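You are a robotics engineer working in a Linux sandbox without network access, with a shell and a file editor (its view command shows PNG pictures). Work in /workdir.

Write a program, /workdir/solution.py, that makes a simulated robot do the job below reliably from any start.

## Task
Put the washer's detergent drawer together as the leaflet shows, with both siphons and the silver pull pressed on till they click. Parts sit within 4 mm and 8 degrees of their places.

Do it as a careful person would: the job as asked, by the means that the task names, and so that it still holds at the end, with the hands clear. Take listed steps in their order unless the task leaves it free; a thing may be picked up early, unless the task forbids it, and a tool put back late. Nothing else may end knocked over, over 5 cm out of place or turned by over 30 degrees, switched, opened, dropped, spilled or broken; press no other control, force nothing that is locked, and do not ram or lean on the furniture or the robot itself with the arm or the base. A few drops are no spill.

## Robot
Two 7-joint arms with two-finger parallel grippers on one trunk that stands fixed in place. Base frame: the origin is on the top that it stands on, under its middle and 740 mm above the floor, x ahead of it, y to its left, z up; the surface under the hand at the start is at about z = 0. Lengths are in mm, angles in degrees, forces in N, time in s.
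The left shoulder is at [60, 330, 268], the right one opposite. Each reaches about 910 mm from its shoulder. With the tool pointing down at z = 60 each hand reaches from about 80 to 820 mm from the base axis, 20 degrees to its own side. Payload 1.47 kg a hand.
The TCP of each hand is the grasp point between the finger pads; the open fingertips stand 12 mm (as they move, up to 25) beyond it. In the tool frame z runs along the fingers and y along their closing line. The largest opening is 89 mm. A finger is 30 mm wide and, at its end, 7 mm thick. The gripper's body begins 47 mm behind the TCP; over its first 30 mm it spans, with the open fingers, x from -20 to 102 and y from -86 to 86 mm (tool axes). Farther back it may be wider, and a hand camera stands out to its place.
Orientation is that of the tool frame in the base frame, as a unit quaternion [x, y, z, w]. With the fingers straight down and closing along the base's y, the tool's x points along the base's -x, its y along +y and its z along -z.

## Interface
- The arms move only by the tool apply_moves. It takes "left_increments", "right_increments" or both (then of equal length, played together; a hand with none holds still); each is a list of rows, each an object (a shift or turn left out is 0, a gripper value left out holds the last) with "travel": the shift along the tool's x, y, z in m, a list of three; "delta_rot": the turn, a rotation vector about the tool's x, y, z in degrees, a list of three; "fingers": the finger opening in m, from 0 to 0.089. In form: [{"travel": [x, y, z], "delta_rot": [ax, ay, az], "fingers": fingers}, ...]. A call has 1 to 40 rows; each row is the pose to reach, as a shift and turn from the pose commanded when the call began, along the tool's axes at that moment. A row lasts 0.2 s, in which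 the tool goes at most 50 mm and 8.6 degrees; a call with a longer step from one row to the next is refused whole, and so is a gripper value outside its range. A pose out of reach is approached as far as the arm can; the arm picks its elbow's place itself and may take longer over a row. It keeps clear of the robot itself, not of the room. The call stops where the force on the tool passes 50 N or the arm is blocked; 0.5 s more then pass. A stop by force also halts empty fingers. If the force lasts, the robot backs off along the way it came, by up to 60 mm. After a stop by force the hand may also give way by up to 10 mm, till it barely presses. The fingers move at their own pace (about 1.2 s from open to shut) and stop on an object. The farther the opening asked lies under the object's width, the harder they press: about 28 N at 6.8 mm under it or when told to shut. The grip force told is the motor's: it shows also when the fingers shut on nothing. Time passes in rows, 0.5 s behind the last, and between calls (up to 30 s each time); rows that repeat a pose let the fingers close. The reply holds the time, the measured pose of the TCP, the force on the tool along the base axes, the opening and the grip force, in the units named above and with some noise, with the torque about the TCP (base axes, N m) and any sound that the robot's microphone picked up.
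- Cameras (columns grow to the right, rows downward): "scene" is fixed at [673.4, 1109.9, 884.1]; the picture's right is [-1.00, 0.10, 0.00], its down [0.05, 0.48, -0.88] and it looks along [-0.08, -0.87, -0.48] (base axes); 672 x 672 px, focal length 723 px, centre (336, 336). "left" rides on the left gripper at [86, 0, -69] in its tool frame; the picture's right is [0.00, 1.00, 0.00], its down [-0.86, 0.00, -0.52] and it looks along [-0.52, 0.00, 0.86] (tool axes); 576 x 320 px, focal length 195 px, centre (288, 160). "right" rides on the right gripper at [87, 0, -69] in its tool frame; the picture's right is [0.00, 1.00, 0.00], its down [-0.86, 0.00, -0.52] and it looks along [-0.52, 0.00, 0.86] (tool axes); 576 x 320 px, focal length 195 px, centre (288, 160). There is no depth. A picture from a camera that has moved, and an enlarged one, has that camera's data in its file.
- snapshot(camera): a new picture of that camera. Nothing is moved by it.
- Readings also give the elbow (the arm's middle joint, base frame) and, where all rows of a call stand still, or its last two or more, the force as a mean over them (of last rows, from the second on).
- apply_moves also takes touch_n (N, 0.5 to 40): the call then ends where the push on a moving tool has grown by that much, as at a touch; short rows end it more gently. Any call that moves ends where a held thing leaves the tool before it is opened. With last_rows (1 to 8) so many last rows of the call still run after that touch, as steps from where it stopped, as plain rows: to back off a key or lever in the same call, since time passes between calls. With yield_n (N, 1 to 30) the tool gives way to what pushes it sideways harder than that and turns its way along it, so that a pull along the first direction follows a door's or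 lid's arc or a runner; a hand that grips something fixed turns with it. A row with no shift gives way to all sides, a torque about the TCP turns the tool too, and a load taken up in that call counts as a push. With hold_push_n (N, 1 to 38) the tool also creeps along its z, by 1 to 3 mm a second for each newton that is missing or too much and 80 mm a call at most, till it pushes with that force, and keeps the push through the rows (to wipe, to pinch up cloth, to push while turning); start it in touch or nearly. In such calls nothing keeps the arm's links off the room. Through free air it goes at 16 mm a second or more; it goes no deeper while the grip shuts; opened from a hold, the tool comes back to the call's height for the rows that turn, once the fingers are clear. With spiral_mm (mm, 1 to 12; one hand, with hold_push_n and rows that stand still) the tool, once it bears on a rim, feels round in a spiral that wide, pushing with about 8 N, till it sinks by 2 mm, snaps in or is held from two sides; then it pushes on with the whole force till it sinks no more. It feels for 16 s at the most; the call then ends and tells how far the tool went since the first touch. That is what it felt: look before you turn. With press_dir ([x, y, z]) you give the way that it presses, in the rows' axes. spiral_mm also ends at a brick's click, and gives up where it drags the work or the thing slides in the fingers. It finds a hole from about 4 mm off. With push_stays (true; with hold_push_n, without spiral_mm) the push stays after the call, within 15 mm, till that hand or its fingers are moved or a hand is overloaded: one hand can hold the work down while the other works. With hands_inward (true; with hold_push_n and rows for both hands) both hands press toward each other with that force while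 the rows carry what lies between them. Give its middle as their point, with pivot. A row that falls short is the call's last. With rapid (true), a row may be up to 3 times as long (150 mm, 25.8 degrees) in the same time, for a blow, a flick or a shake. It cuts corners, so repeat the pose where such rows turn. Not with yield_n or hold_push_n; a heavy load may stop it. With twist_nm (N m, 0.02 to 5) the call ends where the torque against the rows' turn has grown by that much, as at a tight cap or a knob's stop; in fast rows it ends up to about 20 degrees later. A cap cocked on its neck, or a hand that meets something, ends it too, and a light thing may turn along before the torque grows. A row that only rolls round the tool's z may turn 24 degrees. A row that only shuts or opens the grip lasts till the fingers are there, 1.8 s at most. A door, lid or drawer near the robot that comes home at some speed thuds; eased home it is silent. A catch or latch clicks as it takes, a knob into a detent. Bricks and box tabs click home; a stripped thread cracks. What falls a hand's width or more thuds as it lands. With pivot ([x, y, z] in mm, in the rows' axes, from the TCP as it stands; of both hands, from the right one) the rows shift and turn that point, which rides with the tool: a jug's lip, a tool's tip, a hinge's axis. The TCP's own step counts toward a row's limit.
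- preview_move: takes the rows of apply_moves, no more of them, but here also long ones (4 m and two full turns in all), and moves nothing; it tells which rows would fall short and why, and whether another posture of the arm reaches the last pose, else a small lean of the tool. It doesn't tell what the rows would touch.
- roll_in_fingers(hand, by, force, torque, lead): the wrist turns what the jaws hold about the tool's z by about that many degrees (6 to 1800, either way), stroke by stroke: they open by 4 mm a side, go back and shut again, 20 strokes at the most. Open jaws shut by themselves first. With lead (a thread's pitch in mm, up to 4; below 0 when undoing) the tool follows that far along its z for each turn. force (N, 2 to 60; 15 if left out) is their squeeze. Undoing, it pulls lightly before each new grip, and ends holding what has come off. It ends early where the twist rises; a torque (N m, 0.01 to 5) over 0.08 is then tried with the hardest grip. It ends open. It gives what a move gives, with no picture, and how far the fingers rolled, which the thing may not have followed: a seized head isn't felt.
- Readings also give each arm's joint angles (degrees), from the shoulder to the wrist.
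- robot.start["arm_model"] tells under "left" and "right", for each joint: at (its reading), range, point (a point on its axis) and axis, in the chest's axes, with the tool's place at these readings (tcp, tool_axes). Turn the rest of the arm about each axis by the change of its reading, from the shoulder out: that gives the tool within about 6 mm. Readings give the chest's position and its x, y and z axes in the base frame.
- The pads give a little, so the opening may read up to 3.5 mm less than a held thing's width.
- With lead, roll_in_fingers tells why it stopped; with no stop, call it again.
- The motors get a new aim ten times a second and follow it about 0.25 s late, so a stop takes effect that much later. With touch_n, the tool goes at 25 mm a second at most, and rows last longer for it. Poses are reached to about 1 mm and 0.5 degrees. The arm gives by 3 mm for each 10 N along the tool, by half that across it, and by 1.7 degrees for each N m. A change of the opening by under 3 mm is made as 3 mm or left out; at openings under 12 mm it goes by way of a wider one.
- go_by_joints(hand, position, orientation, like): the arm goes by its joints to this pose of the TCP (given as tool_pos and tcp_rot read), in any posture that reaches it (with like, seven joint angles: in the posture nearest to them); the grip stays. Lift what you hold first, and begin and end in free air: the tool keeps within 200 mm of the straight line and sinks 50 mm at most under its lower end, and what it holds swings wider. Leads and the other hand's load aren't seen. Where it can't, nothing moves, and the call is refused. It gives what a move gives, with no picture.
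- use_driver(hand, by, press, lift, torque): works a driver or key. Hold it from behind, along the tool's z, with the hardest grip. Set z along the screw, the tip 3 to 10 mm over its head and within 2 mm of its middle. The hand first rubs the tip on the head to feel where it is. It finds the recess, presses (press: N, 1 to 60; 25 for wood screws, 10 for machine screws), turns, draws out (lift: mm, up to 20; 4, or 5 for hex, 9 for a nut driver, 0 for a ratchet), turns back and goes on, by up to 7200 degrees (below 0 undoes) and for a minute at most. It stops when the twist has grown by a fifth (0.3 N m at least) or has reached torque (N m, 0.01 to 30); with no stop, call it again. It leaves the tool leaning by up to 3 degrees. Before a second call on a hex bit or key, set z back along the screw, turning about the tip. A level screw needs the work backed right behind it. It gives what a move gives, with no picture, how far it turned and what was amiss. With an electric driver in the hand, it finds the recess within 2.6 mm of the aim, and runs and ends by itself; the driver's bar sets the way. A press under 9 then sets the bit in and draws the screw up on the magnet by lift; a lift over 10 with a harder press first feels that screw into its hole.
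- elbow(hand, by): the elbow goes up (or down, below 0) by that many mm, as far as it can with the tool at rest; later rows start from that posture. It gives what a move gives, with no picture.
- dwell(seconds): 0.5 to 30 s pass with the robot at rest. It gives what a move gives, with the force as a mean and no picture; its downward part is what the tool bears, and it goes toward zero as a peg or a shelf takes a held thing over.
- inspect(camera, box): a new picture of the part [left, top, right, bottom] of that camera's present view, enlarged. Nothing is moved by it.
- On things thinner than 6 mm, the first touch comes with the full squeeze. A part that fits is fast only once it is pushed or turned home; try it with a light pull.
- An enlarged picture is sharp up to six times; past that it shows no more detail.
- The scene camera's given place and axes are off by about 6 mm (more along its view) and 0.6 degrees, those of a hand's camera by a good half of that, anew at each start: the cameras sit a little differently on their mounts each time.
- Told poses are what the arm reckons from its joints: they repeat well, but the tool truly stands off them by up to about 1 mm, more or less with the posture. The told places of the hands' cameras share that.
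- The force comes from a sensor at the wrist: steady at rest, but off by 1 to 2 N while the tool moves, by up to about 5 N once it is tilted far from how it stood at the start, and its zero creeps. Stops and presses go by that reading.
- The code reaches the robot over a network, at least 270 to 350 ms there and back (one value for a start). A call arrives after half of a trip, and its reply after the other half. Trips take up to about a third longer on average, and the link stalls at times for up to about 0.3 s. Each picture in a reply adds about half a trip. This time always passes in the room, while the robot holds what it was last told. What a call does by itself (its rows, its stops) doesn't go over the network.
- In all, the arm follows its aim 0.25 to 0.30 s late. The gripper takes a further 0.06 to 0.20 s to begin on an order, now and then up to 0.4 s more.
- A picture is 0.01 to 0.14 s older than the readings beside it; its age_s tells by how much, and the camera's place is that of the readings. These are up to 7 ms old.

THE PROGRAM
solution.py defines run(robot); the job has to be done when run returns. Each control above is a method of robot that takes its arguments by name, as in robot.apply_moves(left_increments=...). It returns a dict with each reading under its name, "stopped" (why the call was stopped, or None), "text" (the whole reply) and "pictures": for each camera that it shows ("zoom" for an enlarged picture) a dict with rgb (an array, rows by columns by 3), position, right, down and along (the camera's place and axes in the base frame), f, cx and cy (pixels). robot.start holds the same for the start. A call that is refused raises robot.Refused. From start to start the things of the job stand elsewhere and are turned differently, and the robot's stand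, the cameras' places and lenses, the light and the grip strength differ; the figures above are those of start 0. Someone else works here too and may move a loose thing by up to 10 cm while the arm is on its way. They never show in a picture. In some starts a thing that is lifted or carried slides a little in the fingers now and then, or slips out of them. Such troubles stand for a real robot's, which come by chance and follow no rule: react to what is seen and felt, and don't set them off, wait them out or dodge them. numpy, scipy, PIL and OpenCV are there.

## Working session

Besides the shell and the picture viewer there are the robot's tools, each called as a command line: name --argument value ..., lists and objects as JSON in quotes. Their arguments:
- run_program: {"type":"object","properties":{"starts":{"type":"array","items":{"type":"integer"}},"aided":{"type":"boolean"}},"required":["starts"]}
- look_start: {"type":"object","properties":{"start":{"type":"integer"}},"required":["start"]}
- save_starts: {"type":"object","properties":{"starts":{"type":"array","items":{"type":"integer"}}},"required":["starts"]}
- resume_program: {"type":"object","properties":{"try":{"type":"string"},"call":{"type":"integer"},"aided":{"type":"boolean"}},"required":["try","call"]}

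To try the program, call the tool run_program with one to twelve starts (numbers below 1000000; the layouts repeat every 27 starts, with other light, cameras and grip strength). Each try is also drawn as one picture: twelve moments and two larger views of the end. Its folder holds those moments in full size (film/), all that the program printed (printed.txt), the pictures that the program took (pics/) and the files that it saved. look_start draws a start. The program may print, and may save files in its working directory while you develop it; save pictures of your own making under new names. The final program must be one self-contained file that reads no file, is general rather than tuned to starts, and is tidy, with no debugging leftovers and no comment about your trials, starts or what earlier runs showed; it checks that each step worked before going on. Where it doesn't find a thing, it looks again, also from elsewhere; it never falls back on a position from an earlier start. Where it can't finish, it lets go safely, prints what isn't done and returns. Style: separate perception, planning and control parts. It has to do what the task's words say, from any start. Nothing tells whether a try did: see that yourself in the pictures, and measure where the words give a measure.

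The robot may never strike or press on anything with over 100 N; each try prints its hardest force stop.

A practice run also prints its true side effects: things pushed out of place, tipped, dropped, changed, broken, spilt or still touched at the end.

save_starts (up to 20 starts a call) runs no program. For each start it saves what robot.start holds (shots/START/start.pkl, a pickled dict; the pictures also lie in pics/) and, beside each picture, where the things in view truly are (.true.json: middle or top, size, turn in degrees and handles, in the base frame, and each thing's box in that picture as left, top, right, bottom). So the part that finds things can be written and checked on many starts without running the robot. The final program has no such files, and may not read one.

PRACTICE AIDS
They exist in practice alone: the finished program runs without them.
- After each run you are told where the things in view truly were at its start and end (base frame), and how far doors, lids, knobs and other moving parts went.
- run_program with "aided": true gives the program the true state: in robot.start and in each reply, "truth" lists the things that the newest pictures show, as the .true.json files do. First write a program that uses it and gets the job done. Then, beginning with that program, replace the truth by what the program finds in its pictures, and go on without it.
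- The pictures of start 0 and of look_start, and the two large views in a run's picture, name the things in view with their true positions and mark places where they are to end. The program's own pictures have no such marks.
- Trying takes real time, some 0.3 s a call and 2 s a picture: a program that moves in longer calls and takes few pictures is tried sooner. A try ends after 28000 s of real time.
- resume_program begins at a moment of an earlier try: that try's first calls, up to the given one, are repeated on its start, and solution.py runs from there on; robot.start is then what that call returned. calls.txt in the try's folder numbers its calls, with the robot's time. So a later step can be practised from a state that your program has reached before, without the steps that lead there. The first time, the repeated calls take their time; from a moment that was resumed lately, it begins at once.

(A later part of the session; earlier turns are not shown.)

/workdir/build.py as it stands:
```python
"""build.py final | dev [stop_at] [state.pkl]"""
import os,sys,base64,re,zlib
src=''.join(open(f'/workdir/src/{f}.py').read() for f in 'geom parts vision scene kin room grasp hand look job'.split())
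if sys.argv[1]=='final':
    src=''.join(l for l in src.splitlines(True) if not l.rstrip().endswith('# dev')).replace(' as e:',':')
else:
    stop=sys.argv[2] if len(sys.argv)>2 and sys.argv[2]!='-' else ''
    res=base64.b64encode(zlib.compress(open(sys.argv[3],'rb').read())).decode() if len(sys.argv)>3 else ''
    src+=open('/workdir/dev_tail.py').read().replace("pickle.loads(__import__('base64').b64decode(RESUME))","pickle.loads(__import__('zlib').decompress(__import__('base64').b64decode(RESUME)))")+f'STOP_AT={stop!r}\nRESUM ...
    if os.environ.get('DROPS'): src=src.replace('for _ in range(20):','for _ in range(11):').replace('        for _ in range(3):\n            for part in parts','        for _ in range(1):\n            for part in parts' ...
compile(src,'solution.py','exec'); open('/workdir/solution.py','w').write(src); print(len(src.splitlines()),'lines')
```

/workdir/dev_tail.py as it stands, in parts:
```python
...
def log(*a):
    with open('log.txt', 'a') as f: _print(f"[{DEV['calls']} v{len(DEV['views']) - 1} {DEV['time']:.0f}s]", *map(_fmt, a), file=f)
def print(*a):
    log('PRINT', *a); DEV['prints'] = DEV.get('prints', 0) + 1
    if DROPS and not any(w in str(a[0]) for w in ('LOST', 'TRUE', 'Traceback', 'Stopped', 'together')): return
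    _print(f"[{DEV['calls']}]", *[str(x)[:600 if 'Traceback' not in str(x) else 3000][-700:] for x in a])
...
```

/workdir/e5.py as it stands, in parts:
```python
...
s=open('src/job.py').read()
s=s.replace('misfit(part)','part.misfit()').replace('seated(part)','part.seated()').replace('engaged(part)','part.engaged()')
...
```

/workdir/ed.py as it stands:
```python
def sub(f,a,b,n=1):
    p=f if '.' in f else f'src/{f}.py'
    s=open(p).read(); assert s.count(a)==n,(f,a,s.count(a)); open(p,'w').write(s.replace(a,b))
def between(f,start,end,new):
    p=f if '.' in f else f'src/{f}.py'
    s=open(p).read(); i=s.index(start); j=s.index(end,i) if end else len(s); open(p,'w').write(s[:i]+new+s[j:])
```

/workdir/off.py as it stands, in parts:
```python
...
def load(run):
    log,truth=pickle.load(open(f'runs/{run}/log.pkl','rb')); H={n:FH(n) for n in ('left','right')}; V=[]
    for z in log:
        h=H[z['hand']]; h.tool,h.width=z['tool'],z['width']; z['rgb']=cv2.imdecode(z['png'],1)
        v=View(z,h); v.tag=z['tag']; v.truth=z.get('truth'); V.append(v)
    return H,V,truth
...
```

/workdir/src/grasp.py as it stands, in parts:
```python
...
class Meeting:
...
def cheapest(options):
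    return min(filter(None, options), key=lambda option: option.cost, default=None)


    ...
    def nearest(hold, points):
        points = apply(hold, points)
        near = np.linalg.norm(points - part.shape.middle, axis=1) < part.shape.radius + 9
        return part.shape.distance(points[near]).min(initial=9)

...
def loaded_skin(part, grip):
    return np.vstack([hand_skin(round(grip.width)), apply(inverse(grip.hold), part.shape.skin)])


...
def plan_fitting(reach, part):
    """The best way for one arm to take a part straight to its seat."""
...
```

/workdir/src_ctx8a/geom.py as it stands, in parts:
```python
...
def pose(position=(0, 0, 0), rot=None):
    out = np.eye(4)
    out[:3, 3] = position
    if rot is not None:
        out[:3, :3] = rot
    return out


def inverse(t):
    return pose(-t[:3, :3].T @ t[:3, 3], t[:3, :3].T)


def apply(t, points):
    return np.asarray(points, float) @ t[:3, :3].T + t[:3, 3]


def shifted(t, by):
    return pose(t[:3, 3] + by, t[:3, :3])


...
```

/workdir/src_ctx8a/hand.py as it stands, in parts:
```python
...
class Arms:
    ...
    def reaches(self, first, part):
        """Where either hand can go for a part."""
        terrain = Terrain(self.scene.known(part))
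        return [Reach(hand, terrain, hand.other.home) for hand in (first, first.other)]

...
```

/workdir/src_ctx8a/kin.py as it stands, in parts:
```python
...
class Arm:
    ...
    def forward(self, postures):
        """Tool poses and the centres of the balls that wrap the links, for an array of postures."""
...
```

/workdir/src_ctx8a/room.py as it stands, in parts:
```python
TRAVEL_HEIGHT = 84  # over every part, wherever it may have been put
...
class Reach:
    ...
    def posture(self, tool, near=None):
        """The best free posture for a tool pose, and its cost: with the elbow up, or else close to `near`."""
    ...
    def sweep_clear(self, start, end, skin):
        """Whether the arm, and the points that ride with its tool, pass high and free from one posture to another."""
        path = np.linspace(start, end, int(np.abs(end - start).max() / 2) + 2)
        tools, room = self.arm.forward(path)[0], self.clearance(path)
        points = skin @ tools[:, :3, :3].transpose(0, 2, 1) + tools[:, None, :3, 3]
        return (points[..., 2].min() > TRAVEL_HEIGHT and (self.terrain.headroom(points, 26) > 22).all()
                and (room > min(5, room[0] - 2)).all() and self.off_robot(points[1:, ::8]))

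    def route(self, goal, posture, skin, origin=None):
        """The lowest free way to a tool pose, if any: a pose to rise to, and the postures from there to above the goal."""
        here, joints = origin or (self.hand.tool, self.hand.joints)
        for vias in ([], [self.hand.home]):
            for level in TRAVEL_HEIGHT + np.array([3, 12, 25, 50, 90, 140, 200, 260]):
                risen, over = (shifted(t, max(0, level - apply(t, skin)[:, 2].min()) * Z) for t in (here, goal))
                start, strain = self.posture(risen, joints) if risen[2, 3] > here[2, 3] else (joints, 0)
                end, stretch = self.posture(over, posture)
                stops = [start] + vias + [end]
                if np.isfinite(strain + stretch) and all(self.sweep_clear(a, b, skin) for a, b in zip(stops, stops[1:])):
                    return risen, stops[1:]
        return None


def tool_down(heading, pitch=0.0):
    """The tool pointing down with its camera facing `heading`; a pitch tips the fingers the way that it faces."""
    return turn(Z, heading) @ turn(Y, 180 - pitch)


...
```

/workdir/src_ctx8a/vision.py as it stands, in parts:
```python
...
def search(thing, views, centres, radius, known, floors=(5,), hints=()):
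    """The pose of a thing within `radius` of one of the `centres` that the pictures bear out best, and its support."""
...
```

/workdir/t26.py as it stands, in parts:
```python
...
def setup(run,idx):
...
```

```bash
cd /workdir && sleep 120; tail -n 2 o1.txt o2.txt; pgrep -af t47; cat t53.py; grep -nE "plan|PRINT|DRAG" runs/024_start40/log.txt | cut -c1-200 | head -30; ls runs/024_start40
```

```text
==> o1.txt <==
24 l10       l14(35s)  l3        l3        r3        r4        l3        l4        r4        NONE     
26 lP14(22s) l11       l3        l3        r3        r5        l4        l3        r3        r5       

==> o2.txt <==
23 l13       l13       l3        l3        r3        r3        l3        l4        r3        r6       
25 lP18(32s) l14(24s)  l3        l3        r4        r4        l3        l3        r4        r7       
"""parts lying on the shell's floor: which can be taken?  t53.py idx n"""
import sys
exec(open('t26.py').read().split("if __name__")[0])
def fallen(sc,p,rng,rests=None):
    sh=sc.shell; obst=[t for t in sc.known(p) if t is sh or getattr(t,'fitted',False)]
    rests=rests or p.rests[1:2]
    fine=np.vstack([s.skin(2.5) for s in p.shape.solids])
    for _ in range(5000):
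        rot=turn(Z,rng.random()*360)@rests[rng.integers(len(rests))]; body=(fine-p.shape.middle)@rot.T
        c=np.r_[rng.uniform(-82,82),rng.uniform(-112,112),4.2-body[:,2].min()]
        def depth(c,rot):
            pts=apply(sh.pose,c+(fine-p.shape.middle)@rot.T); return min(t.shape.distance(apply(inverse(t.pose),pts)).min() for t in obst)
        if depth(c,rot)>0 and (np.abs(c+body)[:,:2]<(82,112)).all():
            # it rolls or slides on till it meets something
            way=turn(Z,rng.random()*360)[:,0]
            for k in range(int(rng.exponential(12))):
                if depth(c+way,rot)<=0: break
                c=c+way
            return sh.pose@pose(c-rot@p.shape.middle,rot)
if __name__=='__main__':
    idx=int(sys.argv[1]); rng=np.random.default_rng(1); res=collections.Counter()
    sc,A=setup('024_start28',idx); p=sc.parts[idx]
    for k in range(int(sys.argv[2])):
        p.pose=fallen(sc,p,rng); loc=inverse(sc.shell.pose)@p.pose; m=apply(loc,p.shape.middle); R=A.reaches(A.nearest(p.middle),p); t0=time.time()
        g=next(takings(R[0],p,grips(p)),None)
        lane='A' if m[0]<-16 else 'B' if m[0]<36 else 'C'
        how='take' if g else ''
        for _ in range(3) if not g else ():
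            if tr:=plan_fishing(R[0],p): how+='fish'; g=tr.grip,; print('   ',describe(tr),round(gap(tr.grip.skew,np.eye(4))[1])); break
            b,way=plan_dragging(R[0],p)
            if not b: how+='none'; break
            how+='d'; p.pose=shifted(p.pose,way)
        res[lane,how]+=1
        if how!='take': print(lane,m[:2].round(),f'{angle(loc[:3,2],Y):.0f}',how,g and g[0].width,f'{time.time()-t0:.0f}s',flush=True)
    print(sorted(res.items()))
37:[62 v26 171s] plan left to seat cost 12.5 grip 1.5 w25 pick tilt 34 camup True open 41 c2.2 | place tilt 52 open 41 drop 12 c3.8
81:[117 v42 264s] plan left to seat cost 11.0 grip 2.7 w21 pick tilt 34 camup False open 37 c1.4 | place tilt 53 open 37 drop 12 c3.9
88:[126 v43 286s] PRINT The blue siphon: the lift was stopped in row 6 (left hand): the held thing left the tool; the commanded pose is now the measured one.
102:[138 v48 301s] plan left to seat cost 13.6 grip 5.7 w21 pick tilt 33 camup False open 37 c1.0 | place tilt 53 open 37 drop 12 c3.8
110:[148 v50 328s] PRINT The blue siphon: the swing was stopped (left hand): the held thing left the tool; the commanded pose is now the measured one.
124:[159 v55 344s] PRINT The blue siphon: it can't be taken hold of.
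138:[167 v60 363s] PRINT The blue siphon: it can't be taken hold of.
152:[175 v65 380s] PRINT The blue siphon: it can't be taken hold of.
166:[185 v70 401s] PRINT The blue siphon: it can't be taken hold of.
180:[197 v75 428s] PRINT The blue siphon: it can't be taken hold of.
194:[205 v80 447s] PRINT The blue siphon: it can't be taken hold of.
208:[214 v85 469s] PRINT The blue siphon: it can't be taken hold of.
222:[223 v90 488s] PRINT The blue siphon: it can't be taken hold of.
236:[231 v95 505s] PRINT The blue siphon: it can't be taken hold of.
250:[240 v100 524s] PRINT The blue siphon: it can't be taken hold of.
264:[252 v105 552s] PRINT The blue siphon: it can't be taken hold of.
278:[260 v110 571s] PRINT The blue siphon: it can't be taken hold of.
292:[268 v115 588s] PRINT The blue siphon: it can't be taken hold of.
306:[278 v120 609s] PRINT The blue siphon: it can't be taken hold of.
320:[290 v125 636s] PRINT The blue siphon: it can't be taken hold of.
334:[298 v130 655s] PRINT The blue siphon: it can't be taken hold of.
348:[306 v135 673s] PRINT The blue siphon: it can't be taken hold of.
362:[316 v140 694s] PRINT The blue siphon: it can't be taken hold of.
363:[316 v140 694s] PRINT Stopped: the blue siphon won't go in.
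364:[317 v140 707s] PRINT Not fitted: blue siphon, release catch, orange flap, teal flap, dark sieve, slotted cover, gel cup, front panel, silver pull.
365:[317 v140 707s] PRINT TRUE worst 344.4 mm front panel, 142 deg; off: [blue siphon release catch orange flap teal flap dark sieve slotted cover gel cup front panel silver pull] real 1043s
calls.txt
film
film.png
log.pkl
log.txt
pics
printed.txt
solution.py
state_108.pkl
state_54.pkl
```

```bash
cd /workdir && cp -r src src_ctx9a && python build.py dev
```

```text
2542 lines
```

run_program --starts '[51,47,40,105,110,118,87,128,98]' --aided true

```text
start 51: the program ran to its end; ended at 1051 s after 541 calls; force stops 0; side effects: none; picture: runs/025_start51/film.png
truly, at the start (base frame, mm): detergent drawer shell middle [540.0, -59.0, 20.0], turned 89.0 degrees; teal flap middle [618.0, -266.0, 35.0], turned 92.0 degrees; dark sieve middle [621.0, -366.0, 35.0], turned 92.0 degrees; orange flap middle [613.0, 140.0, 35.0], turned 90.0 degrees; gel cup middle [443.0, 139.0, 32.0], turned 90.0 degrees; slotted cover middle [452.0, 239.0, 27.0], turned 90.0 degrees; release catch middle [657.0, 155.0, 32.0], turned -90.0 degrees; drawer front panel middle [666.0, -259.0, 43.0], turned -94.0 degrees; blue siphon middle [564.0, 212.0, 18.0], turned 72.0 degrees; pink siphon middle [642.0, 237.0, 20.0], turned -60.0 degrees; silver drawer pull middle [540.0, -445.0, 10.0], turned 3.0 degrees; insert board middle [528.0, 190.0, 11.0], turned 90.0 degrees; panel board middle [545.0, -319.0, 11.0], turned 92.0 degrees; detergent drawer leaflet middle [203.0, -21.0, 133.0], turned 77.0 degrees
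truly, at the end (base frame, mm): detergent drawer shell middle [542.0, -59.0, 20.0], turned 89.0 degrees; teal flap middle [540.0, -108.0, 31.0], turned 89.0 degrees; dark sieve middle [472.0, -107.0, 31.0], turned 89.0 degrees; orange flap middle [567.0, 1.0, 31.0], turned 89.0 degrees; gel cup middle [599.0, -110.0, 28.0], turned -90.0 degrees; slotted cover middle [600.0, -49.0, 44.0], turned 90.0 degrees; release catch middle [517.0, -48.0, 28.0], turned -90.0 degrees; drawer front panel middle [661.0, -60.0, 36.0], turned 89.0 degrees; blue siphon middle [464.0, -48.0, 32.0], turned 79.0 degrees; pink siphon middle [487.0, 2.0, 32.0], turned -99.0 degrees; silver drawer pull middle [670.0, -60.0, 60.0], turned 89.0 degrees; panel board middle [545.0, -319.0, 11.0], turned 92.0 degrees
[541] The drawer is put together.
[541] TRUE worst 1.7 mm silver pull, 1 deg; off: [] real 1827s

start 47: the program ran to its end; ended at 3610 s after 1642 calls; force stops 0; side effects: dd pull on the floor; picture: runs/025_start47/film.png
truly, at the start (base frame, mm): detergent drawer shell middle [536.0, -267.0, 20.0], turned 92.0 degrees; teal flap middle [338.0, -315.0, 35.0], turned 6.0 degrees; dark sieve middle [239.0, -326.0, 35.0], turned 6.0 degrees; orange flap middle [738.0, -305.0, 35.0], turned 1.0 degrees; gel cup middle [734.0, -135.0, 32.0], turned 1.0 degrees; slotted cover middle [828.0, -127.0, 26.0], turned 108.0 degrees; release catch middle [698.0, -338.0, 32.0], turned -107.0 degrees; drawer front panel middle [269.0, -148.0, 43.0], turned 6.0 degrees; blue siphon middle [797.0, -187.0, 18.0], turned -152.0 degrees; pink siphon middle [728.0, -265.0, 20.0], turned 43.0 degrees; silver drawer pull middle [165.0, -248.0, 18.0], turned 52.0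 degrees; detergent drawer leaflet middle [495.0, 102.0, 133.0], turned -19.0 degrees; insert board middle [786.0, -218.0, 11.0], turned 1.0 degrees; panel board middle [280.0, -246.0, 11.0], turned 6.0 degrees
truly, at the end (base frame, mm): detergent drawer shell middle [537.0, -267.0, 20.0], turned 92.0 degrees; teal flap middle [537.0, -317.0, 31.0], turned -88.0 degrees; dark sieve middle [469.0, -320.0, 31.0], turned 93.0 degrees; orange flap middle [559.0, -205.0, 31.0], turned -88.0 degrees; gel cup middle [597.0, -315.0, 28.0], turned 92.0 degrees; slotted cover middle [594.0, -254.0, 44.0], turned 92.0 degrees; release catch middle [511.0, -258.0, 28.0], turned -87.0 degrees; drawer front panel middle [656.0, -262.0, 36.0], turned 92.0 degrees; blue siphon middle [458.0, -260.0, 32.0], turned -114.0 degrees; pink siphon middle [479.0, -209.0, 32.0], turned -33.0 degrees; silver drawer pull middle [140.0, -902.0, -724.0], turned -121.0 degrees; panel board middle [280.0, -246.0, 11.0], turned 6.0 degrees
[342] The dark sieve: the lift was stopped in row 3 (left hand): the held thing left the tool; the commanded pose is now the measured one.
[559] The silver pull: the swing was stopped (right hand): the held thing left the tool; the commanded pose is now the measured one.
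[615] The silver pull: it can't be taken hold of.
[685] The silver pull: the silver pull isn't to be seen.
[758] The silver pull: the silver pull isn't to be seen.
[834] The silver pull: the silver pull isn't to be seen.
[905] The silver pull: the silver pull isn't to be seen.
[979] The silver pull: the silver pull isn't to be seen.
[1049] The silver pull: the silver pull isn't to be seen.
[1132] The silver pull: it can't be taken hold of.
[1140] The silver pull: it can't be taken hold of.
[1210] The silver pull: it can't be taken hold of.
[1229] The silver pull: it can't be taken hold of.
[1237] The silver pull: it can't be taken hold of.
[1297] The silver pull: the silver pull isn't to be seen.
[1372] The silver pull: the silver pull isn't to be seen.
[1446] The silver pull: the silver pull isn't to be seen.
[1535] The silver pull: it can't be taken hold of.
[1543] The silver pull: it can't be taken hold of.
[1553] The silver pull: it can't be taken hold of.
[1641] The silver pull: it can't be taken hold of.
[1641] Stopped: the silver pull won't go in.
[1642] Not fitted: silver pull.
[1642] TRUE worst 1139.3 mm silver pull, 147 deg; off: ['silver pull'] real 4485s

start 40: the program ran to its end; ended at 1151 s after 602 calls; force stops 0; side effects: none; picture: runs/025_start40/film.png
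truly, at the start (base frame, mm): detergent drawer shell middle [498.0, -35.0, 20.0], turned 90.0 degrees; teal flap middle [610.0, -209.0, 35.0], turned 99.0 degrees; dark sieve middle [626.0, -308.0, 35.0], turned 99.0 degrees; orange flap middle [615.0, 195.0, 35.0], turned 90.0 degrees; gel cup middle [449.0, 219.0, 32.0], turned 144.0 degrees; slotted cover middle [455.0, 295.0, 27.0], turned 90.0 degrees; release catch middle [545.0, 108.0, 7.0], turned 30.0 degrees; drawer front panel middle [542.0, -372.0, 43.0], turned -52.0 degrees; blue siphon middle [608.0, 300.0, 18.0], turned 129.0 degrees; pink siphon middle [580.0, 233.0, 20.0], turned -43.0 degrees; silver drawer pull middle [504.0, -212.0, 19.0], turned 100.0 degrees; insert board middle [530.0, 245.0, 11.0], turned 90.0 degrees; detergent drawer leaflet middle [235.0, -108.0, 133.0], turned 85.0 degrees; panel board middle [544.0, -271.0, 11.0], turned 99.0 degrees
truly, at the end (base frame, mm): detergent drawer shell middle [498.0, -34.0, 20.0], turned 91.0 degrees; teal flap middle [497.0, -84.0, 31.0], turned 91.0 degrees; dark sieve middle [428.0, -85.0, 31.0], turned 91.0 degrees; orange flap middle [521.0, 26.0, 31.0], turned 91.0 degrees; gel cup middle [556.0, -83.0, 28.0], turned 91.0 degrees; slotted cover middle [556.0, -23.0, 44.0], turned 91.0 degrees; release catch middle [472.0, -24.0, 28.0], turned 91.0 degrees; drawer front panel middle [617.0, -31.0, 36.0], turned 91.0 degrees; blue siphon middle [419.0, -26.0, 32.0], turned 41.0 degrees; pink siphon middle [441.0, 25.0, 32.0], turned 57.0 degrees; silver drawer pull middle [626.0, -31.0, 60.0], turned 91.0 degrees
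[222] The orange flap: the lift was stopped in row 6 (left hand): the held thing left the tool; the commanded pose is now the measured one.
[244] The orange flap: the swing was stopped (left hand): the held thing left the tool; the commanded pose is now the measured one.
[547] The silver pull: the front panel has moved.
[602] The drawer is put together.
[602] TRUE worst 1.4 mm silver pull, 2 deg; off: [] real 1992s

start 105: the program ran to its end; ended at 1102 s after 563 calls; force stops 0; side effects: none; picture: runs/025_start105/film.png
truly, at the start (base frame, mm): detergent drawer shell middle [540.0, -59.0, 20.0], turned 89.0 degrees; teal flap middle [618.0, -266.0, 35.0], turned 92.0 degrees; dark sieve middle [621.0, -366.0, 35.0], turned 92.0 degrees; orange flap middle [613.0, 140.0, 35.0], turned 90.0 degrees; gel cup middle [443.0, 139.0, 32.0], turned 90.0 degrees; slotted cover middle [452.0, 239.0, 27.0], turned 90.0 degrees; release catch middle [657.0, 155.0, 32.0], turned -90.0 degrees; drawer front panel middle [666.0, -259.0, 43.0], turned -94.0 degrees; blue siphon middle [564.0, 212.0, 18.0], turned 72.0 degrees; pink siphon middle [642.0, 237.0, 20.0], turned -60.0 degrees; silver drawer pull middle [540.0, -445.0, 10.0], turned 3.0 degrees; insert board middle [528.0, 190.0, 11.0], turned 90.0 degrees; detergent drawer leaflet middle [203.0, -21.0, 133.0], turned 77.0 degrees; panel board middle [545.0, -319.0, 11.0], turned 92.0 degrees
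truly, at the end (base frame, mm): detergent drawer shell middle [541.0, -64.0, 20.0], turned 90.0 degrees; teal flap middle [539.0, -115.0, 31.0], turned 91.0 degrees; dark sieve middle [471.0, -114.0, 31.0], turned 91.0 degrees; orange flap middle [566.0, -4.0, 31.0], turned 90.0 degrees; gel cup middle [600.0, -114.0, 28.0], turned -90.0 degrees; slotted cover middle [599.0, -54.0, 44.0], turned 90.0 degrees; release catch middle [516.0, -54.0, 28.0], turned -90.0 degrees; drawer front panel middle [659.0, -63.0, 36.0], turned 90.0 degrees; blue siphon middle [463.0, -55.0, 32.0], turned 34.0 degrees; pink siphon middle [486.0, -4.0, 32.0], turned -132.0 degrees; silver drawer pull middle [669.0, -63.0, 60.0], turned 90.0 degrees; detergent drawer leaflet middle [203.0, -21.0, 133.0], turned 77.0 degrees; panel board middle [544.0, -319.0, 11.0], turned 92.0 degrees
[489] The silver pull: the lift was stopped in row 6 (right hand): the held thing left the tool; the commanded pose is now the measured one.
[563] The drawer is put together.
[563] TRUE worst 1.5 mm silver pull, 1 deg; off: [] real 1890s

start 110: the program ran to its end; ended at 1038 s after 543 calls; force stops 0; side effects: none; picture: runs/025_start110/film.png
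truly, at the start (base frame, mm): detergent drawer shell middle [547.0, 29.0, 20.0], turned 109.0 degrees; teal flap middle [605.0, -170.0, 35.0], turned 90.0 degrees; dark sieve middle [605.0, -270.0, 35.0], turned 90.0 degrees; orange flap middle [615.0, 245.0, 35.0], turned 90.0 degrees; gel cup middle [445.0, 245.0, 32.0], turned 90.0 degrees; slotted cover middle [415.0, 353.0, 24.0], turned -43.0 degrees; release catch middle [699.0, 355.0, 7.0], turned -77.0 degrees; drawer front panel middle [530.0, -221.0, 43.0], turned 91.0 degrees; blue siphon middle [538.0, 279.0, 18.0], turned -112.0 degrees; pink siphon middle [519.0, 212.0, 19.0], turned -169.0 degrees; silver drawer pull middle [675.0, -265.0, 16.0], turned -95.0 degrees; panel board middle [530.0, -220.0, 11.0], turned 90.0 degrees; insert board middle [530.0, 295.0, 11.0], turned 90.0 degrees; detergent drawer leaflet middle [218.0, 24.0, 133.0], turned 92.0 degrees
truly, at the end (base frame, mm): detergent drawer shell middle [549.0, 28.0, 20.0], turned 109.0 degrees; teal flap middle [563.0, -21.0, 31.0], turned 109.0 degrees; dark sieve middle [499.0, -42.0, 31.0], turned 109.0 degrees; orange flap middle [553.0, 92.0, 31.0], turned 108.0 degrees; gel cup middle [620.0, -1.0, 28.0], turned -71.0 degrees; slotted cover middle [600.0, 56.0, 44.0], turned 109.0 degrees; release catch middle [522.0, 29.0, 28.0], turned -71.0 degrees; drawer front panel middle [661.0, 67.0, 36.0], turned 109.0 degrees; blue siphon middle [472.0, 12.0, 32.0], turned 95.0 degrees; pink siphon middle [477.0, 67.0, 32.0], turned 24.0 degrees; silver drawer pull middle [670.0, 70.0, 60.0], turned 109.0 degrees; insert board middle [530.0, 295.0, 11.0], turned 90.0 degrees
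[543] The drawer is put together.
[543] TRUE worst 1.2 mm silver pull, 2 deg; off: [] real 1746s

start 118: the program ran to its end; ended at 1007 s after 514 calls; force stops 0; side effects: none; picture: runs/025_start118/film.png
truly, at the start (base frame, mm): detergent drawer shell middle [542.0, 44.0, 20.0], turned 101.0 degrees; teal flap middle [614.0, -168.0, 35.0], turned 96.0 degrees; dark sieve middle [625.0, -267.0, 35.0], turned 96.0 degrees; orange flap middle [615.0, 245.0, 35.0], turned 90.0 degrees; gel cup middle [470.0, 208.0, 32.0], turned -166.0 degrees; slotted cover middle [417.0, 339.0, 25.0], turned 119.0 degrees; release catch middle [686.0, 304.0, 7.0], turned 93.0 degrees; drawer front panel middle [447.0, -236.0, 43.0], turned 96.0 degrees; blue siphon middle [554.0, 307.0, 18.0], turned -15.0 degrees; pink siphon middle [606.0, 317.0, 20.0], turned -149.0 degrees; silver drawer pull middle [525.0, -295.0, 19.0], turned -55.0 degrees; detergent drawer leaflet middle [220.0, -77.0, 133.0], turned 93.0 degrees; panel board middle [545.0, -225.0, 11.0], turned 96.0 degrees; insert board middle [530.0, 295.0, 11.0], turned 90.0 degrees
truly, at the end (base frame, mm): detergent drawer shell middle [541.0, 44.0, 20.0], turned 102.0 degrees; teal flap middle [550.0, -5.0, 31.0], turned -78.0 degrees; dark sieve middle [483.0, -20.0, 31.0], turned 102.0 degrees; orange flap middle [553.0, 107.0, 31.0], turned 102.0 degrees; gel cup middle [608.0, 7.0, 28.0], turned 102.0 degrees; slotted cover middle [597.0, 64.0, 44.0], turned 102.0 degrees; release catch middle [515.0, 49.0, 28.0], turned 102.0 degrees; drawer front panel middle [658.0, 67.0, 36.0], turned 102.0 degrees; blue siphon middle [463.0, 38.0, 32.0], turned -101.0 degrees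; pink siphon middle [476.0, 91.0, 32.0], turned 55.0 degrees; silver drawer pull middle [668.0, 69.0, 60.0], turned 102.0 degrees
[251] The teal flap: the lift was stopped in row 5 (right hand): the held thing left the tool; the commanded pose is now the measured one.
[514] The drawer is put together.
[514] TRUE worst 3.2 mm silver pull, 2 deg; off: [] real 1753s

start 87: the program ran to its end; ended at 1023 s after 525 calls; force stops 0; side effects: none; picture: runs/025_start87/film.png
truly, at the start (base frame, mm): detergent drawer shell middle [555.0, -34.0, 20.0], turned 91.0 degrees; teal flap middle [596.0, -265.0, 35.0], turned 90.0 degrees; dark sieve middle [596.0, -365.0, 35.0], turned 90.0 degrees; orange flap middle [615.0, 145.0, 35.0], turned 90.0 degrees; gel cup middle [445.0, 145.0, 32.0], turned 90.0 degrees; slotted cover middle [418.0, 245.0, 25.0], turned -11.0 degrees; release catch middle [639.0, 167.0, 32.0], turned -93.0 degrees; drawer front panel middle [396.0, -438.0, 35.0], turned 154.0 degrees; blue siphon middle [549.0, 198.0, 18.0], turned -142.0 degrees; pink siphon middle [588.0, 250.0, 20.0], turned 69.0 degrees; silver drawer pull middle [674.0, -338.0, 16.0], turned -95.0 degrees; insert board middle [530.0, 195.0, 11.0], turned 90.0 degrees; detergent drawer leaflet middle [215.0, 51.0, 133.0], turned 89.0 degrees
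truly, at the end (base frame, mm): detergent drawer shell middle [556.0, -36.0, 20.0], turned 91.0 degrees; teal flap middle [555.0, -86.0, 31.0], turned 92.0 degrees; dark sieve middle [487.0, -87.0, 31.0], turned 92.0 degrees; orange flap middle [579.0, 24.0, 31.0], turned 91.0 degrees; gel cup middle [615.0, -84.0, 28.0], turned 91.0 degrees; slotted cover middle [614.0, -25.0, 44.0], turned 91.0 degrees; release catch middle [530.0, -26.0, 28.0], turned 91.0 degrees; drawer front panel middle [675.0, -34.0, 36.0], turned 91.0 degrees; blue siphon middle [477.0, -28.0, 32.0], turned 90.0 degrees; pink siphon middle [499.0, 23.0, 32.0], turned 66.0 degrees; silver drawer pull middle [684.0, -34.0, 60.0], turned 91.0 degrees; panel board middle [521.0, -315.0, 11.0], turned 90.0 degrees
[525] The drawer is put together.
[525] TRUE worst 1.2 mm blue siphon, 2 deg; off: [] real 1828s

start 128: the program ran to its end; ended at 1456 s after 675 calls; force stops 0; side effects: none; picture: runs/025_start128/film.png
truly, at the start (base frame, mm): detergent drawer shell middle [536.0, -267.0, 20.0], turned 92.0 degrees; teal flap middle [338.0, -315.0, 35.0], turned 6.0 degrees; dark sieve middle [239.0, -326.0, 35.0], turned 6.0 degrees; orange flap middle [738.0, -305.0, 35.0], turned 1.0 degrees; gel cup middle [734.0, -135.0, 32.0], turned 1.0 degrees; slotted cover middle [828.0, -127.0, 26.0], turned 108.0 degrees; release catch middle [698.0, -338.0, 32.0], turned -107.0 degrees; drawer front panel middle [269.0, -148.0, 43.0], turned 6.0 degrees; blue siphon middle [797.0, -187.0, 18.0], turned -152.0 degrees; pink siphon middle [728.0, -265.0, 20.0], turned 43.0 degrees; silver drawer pull middle [165.0, -248.0, 18.0], turned 52.0 degrees; detergent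 drawer leaflet middle [495.0, 102.0, 133.0], turned -19.0 degrees; panel board middle [280.0, -246.0, 11.0], turned 6.0 degrees
truly, at the end (base frame, mm): detergent drawer shell middle [538.0, -258.0, 20.0], turned 89.0 degrees; teal flap middle [535.0, -308.0, 31.0], turned 89.0 degrees; dark sieve middle [467.0, -307.0, 31.0], turned 89.0 degrees; orange flap middle [564.0, -199.0, 31.0], turned 89.0 degrees; gel cup middle [596.0, -309.0, 28.0], turned 89.0 degrees; slotted cover middle [596.0, -249.0, 44.0], turned 89.0 degrees; release catch middle [513.0, -248.0, 28.0], turned -91.0 degrees; drawer front panel middle [657.0, -259.0, 36.0], turned 89.0 degrees; blue siphon middle [460.0, -247.0, 32.0], turned -95.0 degrees; pink siphon middle [484.0, -197.0, 32.0], turned -66.0 degrees; silver drawer pull middle [667.0, -259.0, 60.0], turned 89.0 degrees; panel board middle [280.0, -246.0, 11.0], turned 6.0 degrees
[674] The drawer is put together.
[674] TRUE worst 2.4 mm silver pull, 2 deg; off: [] real 2276s

start 98: the program ran to its end; ended at 1099 s after 553 calls; force stops 0; side effects: none; picture: runs/025_start98/film.png
truly, at the start (base frame, mm): detergent drawer shell middle [512.0, 27.0, 20.0], turned 94.0 degrees; teal flap middle [555.0, -170.0, 35.0], turned 90.0 degrees; dark sieve middle [555.0, -270.0, 35.0], turned 90.0 degrees; orange flap middle [566.0, 241.0, 35.0], turned 90.0 degrees; gel cup middle [455.0, 216.0, 32.0], turned 62.0 degrees; slotted cover middle [491.0, 319.0, 19.0], turned -4.0 degrees; release catch middle [541.0, 314.0, 32.0], turned -77.0 degrees; drawer front panel middle [423.0, -261.0, 43.0], turned 88.0 degrees; blue siphon middle [597.0, 266.0, 18.0], turned 73.0 degrees; pink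 siphon middle [612.0, 354.0, 18.0], turned -89.0 degrees; silver drawer pull middle [637.0, -227.0, 10.0], turned 72.0 degrees; panel board middle [480.0, -220.0, 11.0], turned 90.0 degrees; insert board middle [481.0, 291.0, 11.0], turned 90.0 degrees; detergent drawer leaflet middle [173.0, -46.0, 133.0], turned 92.0 degrees
truly, at the end (base frame, mm): detergent drawer shell middle [511.0, 28.0, 20.0], turned 94.0 degrees; teal flap middle [512.0, -21.0, 31.0], turned 94.0 degrees; dark sieve middle [445.0, -27.0, 31.0], turned 94.0 degrees; orange flap middle [531.0, 90.0, 31.0], turned 94.0 degrees; gel cup middle [572.0, -18.0, 28.0], turned -86.0 degrees; slotted cover middle [567.0, 43.0, 44.0], turned -86.0 degrees; release catch middle [485.0, 37.0, 28.0], turned -85.0 degrees; drawer front panel middle [629.0, 36.0, 36.0], turned 94.0 degrees; blue siphon middle [432.0, 33.0, 32.0], turned 69.0 degrees; pink siphon middle [452.0, 84.0, 32.0], turned -97.0 degrees; silver drawer pull middle [639.0, 37.0, 60.0], turned 94.0 degrees; panel board middle [480.0, -220.0, 11.0], turned 90.0 degrees; detergent drawer leaflet middle [173.0, -46.0, 133.0], turned 92.0 degrees; insert board middle [481.0, 291.0, 11.0], turned 90.0 degrees
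[553] The drawer is put together.
[553] TRUE worst 1.5 mm slotted cover, 1 deg; off: [] real 1857s
```

```bash
cd /workdir; awk -F'[][ ]' '$2>=515 && $2<=700' runs/025_start47/log.txt | grep -v recheck | cut -c1-220 | head -90; sed -n '548,562p' runs/025_start47/calls.txt
```

```text
[516 v187 1025s] held 0.70 14.10 [-0.38 -0.23 -0.36 -0.72 -0.27 0.02] |T d=[0.3 0.3 0.2] tilt 1/1 dyaw 0.2
[517 v188 1025s] follow shell 0.67 [ 0.36 -0.33 0.12 -0.01 -0. 0.02] |T d=[ 1. 0.3 -0.1] tilt 0/0 dyaw 0.4
[520 v188 1034s] settled 3 [0.59 0.51 0.62]
[521 v189 1034s] held 0.69 14.10 [ 0.32 -0.29 -0.38 -0.53 -0.22 0.09] |T d=[ 0.1 0.7 -0.1] tilt 0/0 dyaw 0.1
[522 v190 1034s] follow shell 0.67 [-0.24 0.29 0.02 -0.02 -0. 0.07] |T d=[ 0.8 0.6 -0. ] tilt 0/0 dyaw 0.4
[523 v190 1037s] settled 1 [0.14 0.02 0.32]
[524 v191 1037s] held 0.71 14.10 [ 0.18 -0.22 -0.24 -0.6 -0.17 -0.04] |T d=[-0.1 0.4 0.8] tilt 0/0 dyaw -0.4
[525 v192 1037s] follow shell 0.68 [ 0.14 -0.08 -0.03 -0.02 -0. -0.03] |T d=[ 0.9 0.5 -0.1] tilt 0/0 dyaw 0.4
[531 v192 1050s] settled 5 [0.51 0.32 1.13]
[532 v192 1054s] lead 13.05 False [ 0.1 -0.5 -1. ] [ -0. -0.87 -13.05 -0.32 -0.16 0.29]
[533 v192 1057s] in 0.40 False [ 0.1 -0.6 0.5] [-0.41 -0.19 -0.4 0.01 -0.15 0.29]
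[536 v193 1061s] follow shell 0.71 [-0.38 -0.01 -0.02 -0.01 -0.01 -0.01] |T d=[ 0.5 0.5 -0.1] tilt 0/0 dyaw 0.4
[537 v194 1061s] glance front panel 0.69 [-0.3 -0.27 2.33 -1.03 1.8 -0.11] |T d=[0.2 0.8 2.2] tilt 2/2 dyaw 0.3
[537 v194 1061s] CHECK front panel True [0.87 2.20 2.08]
[537 v194 1061s] CHECKPOINT silver pull real 1860s
[546 v197 1078s] find silver pull 38 0.69 [2.13 2.13 2.13 2.12] |T d=[ 0.4 0.8 -0.7] tilt 10/9 dyaw -0.2
[548 v199 1078s] plan right to seat cost 21.6 grip 3.9 w32 pick tilt 39 camup True open 48 c4.5 | place tilt 46 open 48 drop 0 c4.1
[552 v200 1100s] in view 99.00
[552 v200 1100s] confirm silver pull 0.72 [ 1.22 -0.74 -0.25 0.13 0.07 -0.54] |T d=[ 1.6 -0. -0.9] tilt 10/9 dyaw -0.7
[553 v200 1103s] settled 1 [0.34 0.4 0.09]
[554 v200 1106s] down [ 0.28 -0.03 -0.34 0.11 0.09 0.07]
[555 v200 1108s] shut 31.80 [ 0.1 -0.8 2.1]
[557 v201 1110s] held 0.70 31.80 [ 0.75 -0.8 1. -0.02 0.29 -0.1 ] |T d=[ 0.4 0. -0.1] tilt 10/9 dyaw 0.4
[559 v201 1115s] STOPPED go_by_joints stopped (right hand): the held thing left the tool; the commanded pose is now the measured one
[559 v201 1115s] SOUND heard thud
[559 v201 1115s] PRINT The silver pull: the swing was stopped (right hand): the held thing left the tool; the commanded pose is now the measured one.
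[560 v201 1117s] SOUND heard thud, thud
[567 v204 1126s] find silver pull 38 0.56 [1.57 1.57 1.54 1.50] |T d=[528.6 641.4 782.5] tilt 4/90 dyaw -148.9
[572 v207 1137s] find silver pull 170 0.56 [1.62 1.62 1.61 1.60] |T d=[119.8 755.2 759.5] tilt 91/90 dyaw 127.6
[579 v210 1154s] find silver pull 38 0.43 [1.59 1.59 1.54 1.49] |T d=[130.4 757.3 741.2] tilt 4/90 dyaw -52.4
[606 v220 1215s] find silver pull 280 0.35 [1.39 1.33 1.25 1.25] |T d=[529.2 641.7 792.3] tilt 1/90 dyaw -146.7
[613 v223 1242s] find silver pull 38 0.76 [1.70 1.67 1.60 1.47] |T d=[530.6 619.6 738.7] tilt 9/90 dyaw 32.3
[615 v225 1242s] PRINT The silver pull: it can't be taken hold of.
[615 v225 1242s] find silver pull 38 0 [1.70 1.67 1.60 1.47] 
[616 v226 1242s] find silver pull 170 0.51 [1.36 1.36 1.34 1.20] |T d=[527.6 642.1 799.3] tilt 7/90 dyaw -142.4
[622 v229 1262s] find silver pull 38 0.39 [1.38 1.35 1.30 1.26] |T d=[524. 639.4 797. ] tilt 5/90 dyaw -146.8
[642 v239 1295s] find silver pull 280 0.39 [1.26 1.25 1.24 1.23] |T d=[528.8 642.3 793.8] tilt 9/90 dyaw -143.7
[648 v242 1315s] find silver pull 38 0.44 [1.54 1.39 1.28 1.24] |T d=[526.3 641.8 801.7] tilt 3/90 dyaw -146.8
[684 v258 1383s] find silver pull 550 0.62 [1.52 1.52 1.52 1.52] |T d=[530.2 617.1 739.8] tilt 8/90 dyaw 32.0
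[684 v258 1383s] find silver pull 38 0 [1.52 1.52 1.52 1.52] 
[685 v259 1383s] PRINT The silver pull: the silver pull isn't to be seen.
[685 v259 1383s] find silver pull 38 0 [1.52 1.52 1.52 1.52] 
[686 v260 1383s] find silver pull 170 0.64 [1.65 1.63 1.61 1.60] |T d=[556.4 600.7 747.7] tilt 83/90 dyaw 32.6
[695 v263 1429s] find silver pull 38 0.48 [1.64 1.50 1.44 1.40] |T d=[523.8 641.5 797.5] tilt 5/90 dyaw -146.5
548 1080.7 s snapshot
549 1095.9 s go_by_joints
550 1097.8 s apply_moves
551 1100.5 s apply_moves
552 1100.8 s inspect
553 1103.0 s apply_moves
554 1106.5 s apply_moves
555 1108.4 s apply_moves
556 1110.5 s apply_moves
557 1110.9 s inspect
558 1112.7 s apply_moves
559 1115.0 s go_by_joints
560 1117.4 s apply_moves
561 1119.6 s go_by_joints
562 1121.3 s apply_moves
```

View /workdir/runs/025_start47/film.png

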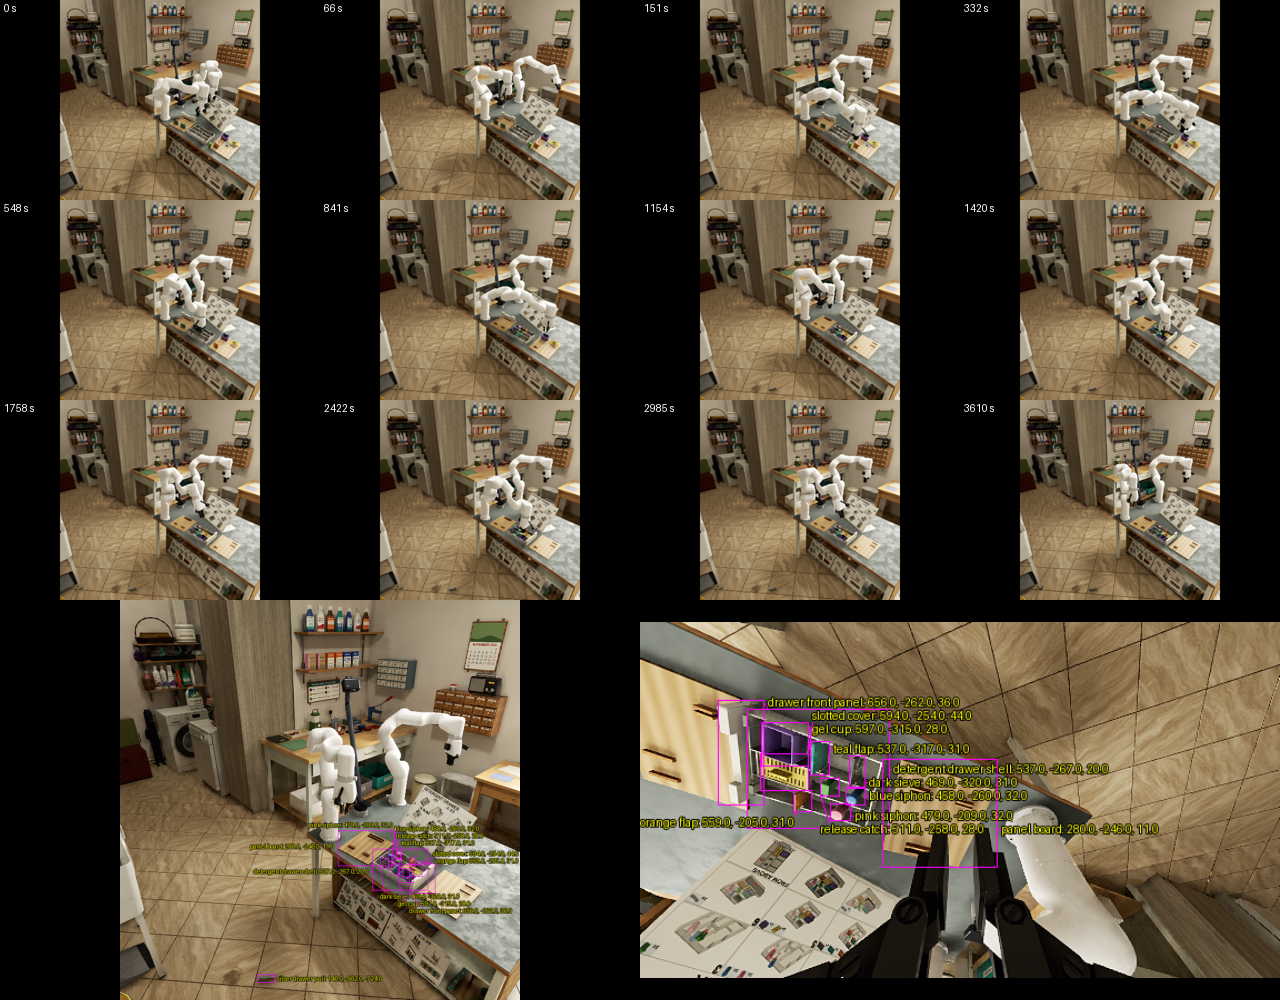

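```bash
cd /workdir && export OMP_NUM_THREADS=1 OPENBLAS_NUM_THREADS=1 && cat t52.py; cat > t55.py <<'E'
"""how far carrying paths bow: t55.py layouts idxs"""
import sys,re
exec(open('t26.py').read().split("if __name__")[0])
runs={}
for r in sorted(glob.glob('runs/01[789]_start*')+glob.glob('runs/02[1-9]_start*')):
    if len(glob.glob(r+'/state_*'))>=10: runs[int(r.split('start')[1])%27]=r[5:]
runs[20]='025_start47'
def trace(R,q0,stops,local):
    q=np.vstack([np.linspace(a,b,25) for a,b in zip([q0]+list(stops),stops)]); T=R.arm.forward(q)[0]
    return T[:,:3,:3]@local+T[:,:3,3]
def bow(P):
    a,b=P[0,:2],P[-1,:2]; s=np.clip((P[:,:2]-a)@(b-a)/((b-a)@(b-a)+1e-6),0,1); d=np.linalg.norm(P[:,:2]-a-s[:,None]*(b-a),axis=1); return d.max(),P[d.argmax()]
for lay in map(int,sys.argv[1].split(',')):
    run=runs[lay]; L=(run,[(z['call'],z['poses']) for z in pickle.load(open(f'runs/{run}/log.pkl','rb'))[0]],open(f'runs/{run}/log.txt').read()); out=[]
    for idx in map(int,sys.argv[2].split(',')):
        sc,A=setup(run,idx); p=sc.parts[idx]
        m=re.search(r'CHECKPOINT '+p.name+r'.*?v(\d+) \d+s\] (plan|DRAG)',L[2],re.S)
        if m: p.pose=L[1][int(m[1])][1].get(p.name,p.pose)
        RR=A.reaches(A.nearest(p.middle),p); tr=cheapest([plan_fitting(r,p) for r in RR[:1]]) or plan_fitting(RR[1],p)
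        if not tr: out.append('-'); continue
        R=tr.reach; sk=loaded_skin(p,tr.grip); risen,stops=R.route(tr.leaving.tool,tr.leaving.posture,sk,(tr.taking.tool,tr.taking.posture))
        q0=R.posture(risen,tr.taking.posture)[0]; P=trace(R,q0,stops,apply(inverse(tr.grip.hold),p.shape.middle)); d,at=bow(P)
        out.append(f'{d:.0f}/{len(stops)}/z{P[:,2].max():.0f}'+(f'@{at[:2].round()}' if d>40 else ''))
    print(lay,*out,flush=True)
E
(timeout 550 python t55.py 20,0,2,4,6,8 0,1,2,3,4,5,6,7,8,9 > o1.txt 2>&1 &); timeout 550 python t55.py 9,13,16,17,19,25 0,1,2,3,4,5,6,7,8,9 > o2.txt 2>&1; sleep 20; cat o1.txt o2.txt
```

```text
"""where really slipped parts landed"""
exec(open('off.py').read())
import re
for r in sorted(glob.glob('runs/0[12]*_start*')):
    if not os.path.exists(r+'/log.txt') or not os.path.exists(r+'/log.pkl'): continue
    txt=open(r+'/log.txt').read()
    ms=list(re.finditer(r'\[(\d+) v(\d+) (\d+)s\] PRINT The ([a-z ]+): (the \w+ was .*left the tool|it is no longer in the fingers)',txt))
    if not ms or 'DROP ' in txt: continue
    L,T=pickle.load(open(r+'/log.pkl','rb'))
    for m in ms:
        name=TN.get(m[4],m[4]); k=min(int(m[2])+3,len(L)-1); t=L[k]['truth'].get(name); s=L[k]['truth'].get('detergent drawer shell')
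        if not t: continue
        loc=turn(Z,-s['yaw'])@(np.array(t['centre'])-s['centre'])+(0,0,20)
        print(r[5:],m[4],m[5][:14],loc.round(),'tilt',t['tilt'],'IN SHELL' if (abs(loc[:2])<(85,115)).all() else '')
20 97/1/z198@[ 603. -336.] - 11/1/z123 16/1/z123 4/1/z124 52/1/z123@[ 342. -270.] 20/1/z117 31/1/z122 40/1/z157 40/1/z230
0 12/1/z198 - 13/1/z115 15/1/z114 22/1/z117 34/1/z120 30/1/z127 9/1/z111 23/1/z138 51/1/z113@[598. -96.]
2 48/1/z198@[452. 154.] 3/1/z133 - 6/1/z114 5/1/z114 15/1/z136 56/1/z135@[501. 233.] 34/1/z135 27/1/z147 -
4 6/1/z120 22/1/z133 18/1/z111 5/1/z114 7/1/z115 16/1/z136 14/1/z101 40/1/z131@[561. 255.] 33/1/z123 29/1/z108
6 43/1/z198@[501. 148.] 18/1/z133 10/1/z120 3/1/z114 8/1/z114 23/1/z115 35/1/z135 23/1/z135 89/1/z163@[ 604. -293.] -
8 41/1/z158@[457. 189.] 37/1/z204 - 7/1/z114 5/1/z114 19/1/z114 9/1/z103 34/1/z128 33/1/z152 47/1/z121@[ 644. -156.]
9 - 30/1/z120 - 8/1/z114 9/1/z114 11/1/z123 27/1/z111 21/1/z147 110/1/z178@[ 589. -255.] 38/1/z115
13 17/1/z198 339/2/z338@[316. 473.] - 8/1/z114 7/1/z114 25/1/z123 35/1/z114 35/1/z130 33/1/z128 16/1/z116
16 24/1/z120 4/1/z120 79/1/z157@[687. 134.] 14/1/z114 16/1/z123 38/1/z143 27/1/z107 3/1/z118 48/1/z131@[ 482. -150.] 20/1/z107
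17 33/1/z198 2/1/z133 21/1/z111 6/1/z114 6/1/z114 18/1/z114 25/1/z112 22/1/z125 43/1/z148@[ 554. -149.] -
19 5/1/z133 20/1/z120 19/1/z112 5/1/z114 8/1/z115 20/1/z115 42/1/z109@[560. 321.] 31/1/z122 14/1/z153 -
25 - 60/1/z198@[506. 168.] 11/1/z113 18/1/z116 10/1/z114 32/1/z114 52/1/z114@[560. 178.] 30/1/z121 20/1/z144 10/1/z108
```

```bash
cd /workdir && export OMP_NUM_THREADS=1 OPENBLAS_NUM_THREADS=1 && python - <<'E'
exec(open('ed.py').read())
between('room','    def route(self, goal, posture, skin, origin=None):','def tool_down(','''    def beeline(self, start, end, skin, level):
        """Postures in short legs from one to another that keep the tool on the straight way, and its skin over a level."""
        first, last = self.arm.forward(np.array([start, end]))[0][:, :3, 3]
        count, stops = int(max(np.linalg.norm(last - first) / 90, np.abs(end - start).max() / 50)) + 2, []
        for spot, near in zip(np.linspace(first, last, count)[1:-1], np.linspace(start, end, count)[1:-1]):
            stops.append(self.posture(_lifted(pose(spot, self.arm.forward(near)[0][:3, :3]), skin, level), near)[0])
        return stops

    def route(self, goal, posture, skin, origin=None):
        """The lowest free way to a tool pose, if any: a pose to rise to, and the postures from there to above the goal.

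        A load goes by the beeline where it can, so that it stays over the table and isn't flung if it slips.
        """
        here, joints = origin or (self.hand.tool, self.hand.joints)
        ways = [self.beeline] * bool(self.hand.part) + [lambda *_: [], lambda *_: [self.hand.home]]
        for way, level in itertools.product(ways, TRAVEL_HEIGHT + np.array([3, 12, 25, 50, 90, 140, 200, 260])):
            risen = _lifted(here, skin, level)
            start, strain = self.posture(risen, joints) if risen[2, 3] > here[2, 3] else (joints, 0)
            end, stretch = self.posture(_lifted(goal, skin, level), posture)
            if np.isfinite(strain + stretch):
                stops = [start, *way(start, end, skin, level), end]
                if all(stop is not None for stop in stops) and all(self.sweep_clear(*leg, skin) for leg in itertools.pairwise(stops)):
                    return risen, stops[1:]
        return None


def _lifted(tool, skin, level):
    """The tool pose, raised as far as it takes for the points that ride with it to be over a level."""
    return shifted(tool, max(0, level - apply(tool, skin)[:, 2].min()) * Z)


''')
sub('t55.py',"R=tr.reach; sk=loaded_skin(p,tr.grip); risen","R=tr.reach; R.hand.part=p; sk=loaded_skin(p,tr.grip); risen")
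sub('t55.py',"out.append(f'{d:.0f}/{len(stops)}/z{P[:,2].max():.0f}'","J=np.abs(np.diff([q0,*stops],axis=0)).sum(0).max()/max(np.abs(stops[-1]-q0).max(),1); out.append(f'{d:.0f}/{len(stops)}/z{P[:,2].max():.0f}'+(f'/J{J:.1f}' if J>1.3 else '')")
E
(timeout 550 python t55.py 20,0,2,4,6,8 0,1,2,3,4,5,6,7,8,9 > o1.txt 2>&1 &); timeout 550 python t55.py 9,13,16,17,19,25 0,1,2,3,4,5,6,7,8,9 > o2.txt 2>&1; sleep 20; cat o1.txt o2.txt
```

```text
20 26/3/z135 - 1/3/z113 3/3/z115 4/3/z118 5/3/z116 17/3/z105 11/3/z112 3/5/z128 13/6/z174
0 5/4/z122 - 2/3/z112 2/3/z114 1/4/z114 2/4/z115 4/4/z110/J1.4 1/3/z111 2/4/z132 2/6/z113
2 19/3/z135 9/4/z112 - 2/2/z114 1/2/z114 2/3/z136 5/5/z104 4/4/z115 8/4/z124 -
4 8/4/z113 8/5/z112 1/4/z111 1/2/z114 2/2/z114 2/3/z136 2/3/z99 6/4/z115/J1.6 2/5/z123 1/5/z108
6 10/3/z135 13/4/z111 1/3/z111 1/2/z114 1/3/z114 2/4/z114 2/5/z100 5/4/z116 9/6/z124 -
8 14/3/z121 7/4/z126 - 2/2/z114 1/2/z114 1/4/z114 1/3/z103 4/4/z114 3/4/z125 7/4/z108
9 - 2/4/z112 - 1/3/z114 1/3/z114 1/3/z114 3/4/z106 7/3/z119 10/6/z152/J1.7 2/5/z116
13 9/3/z122 9/5/z113 - 1/3/z114 2/2/z114 2/4/z116 3/4/z101 3/4/z113 2/4/z124 2/3/z108
16 3/4/z113 4/3/z111 17/4/z120 2/3/z114 1/4/z117 1/5/z136 2/4/z99 4/2/z115/J2.1 5/5/z133 1/4/z107
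17 9/4/z122 9/5/z111 1/4/z111 1/2/z114 1/2/z114 2/3/z114 2/4/z102 3/3/z113 6/5/z129 -
19 6/4/z113 16/5/z111 1/4/z111 1/2/z114 1/4/z114 2/4/z114 5/4/z110 4/4/z164 13/4/z137 -
25 - 19/3/z121 1/3/z111 2/3/z114 1/3/z114 1/5/z114 3/5/z109/J3.0 3/4/z118/J1.6 9/2/z132 1/3/z108
```

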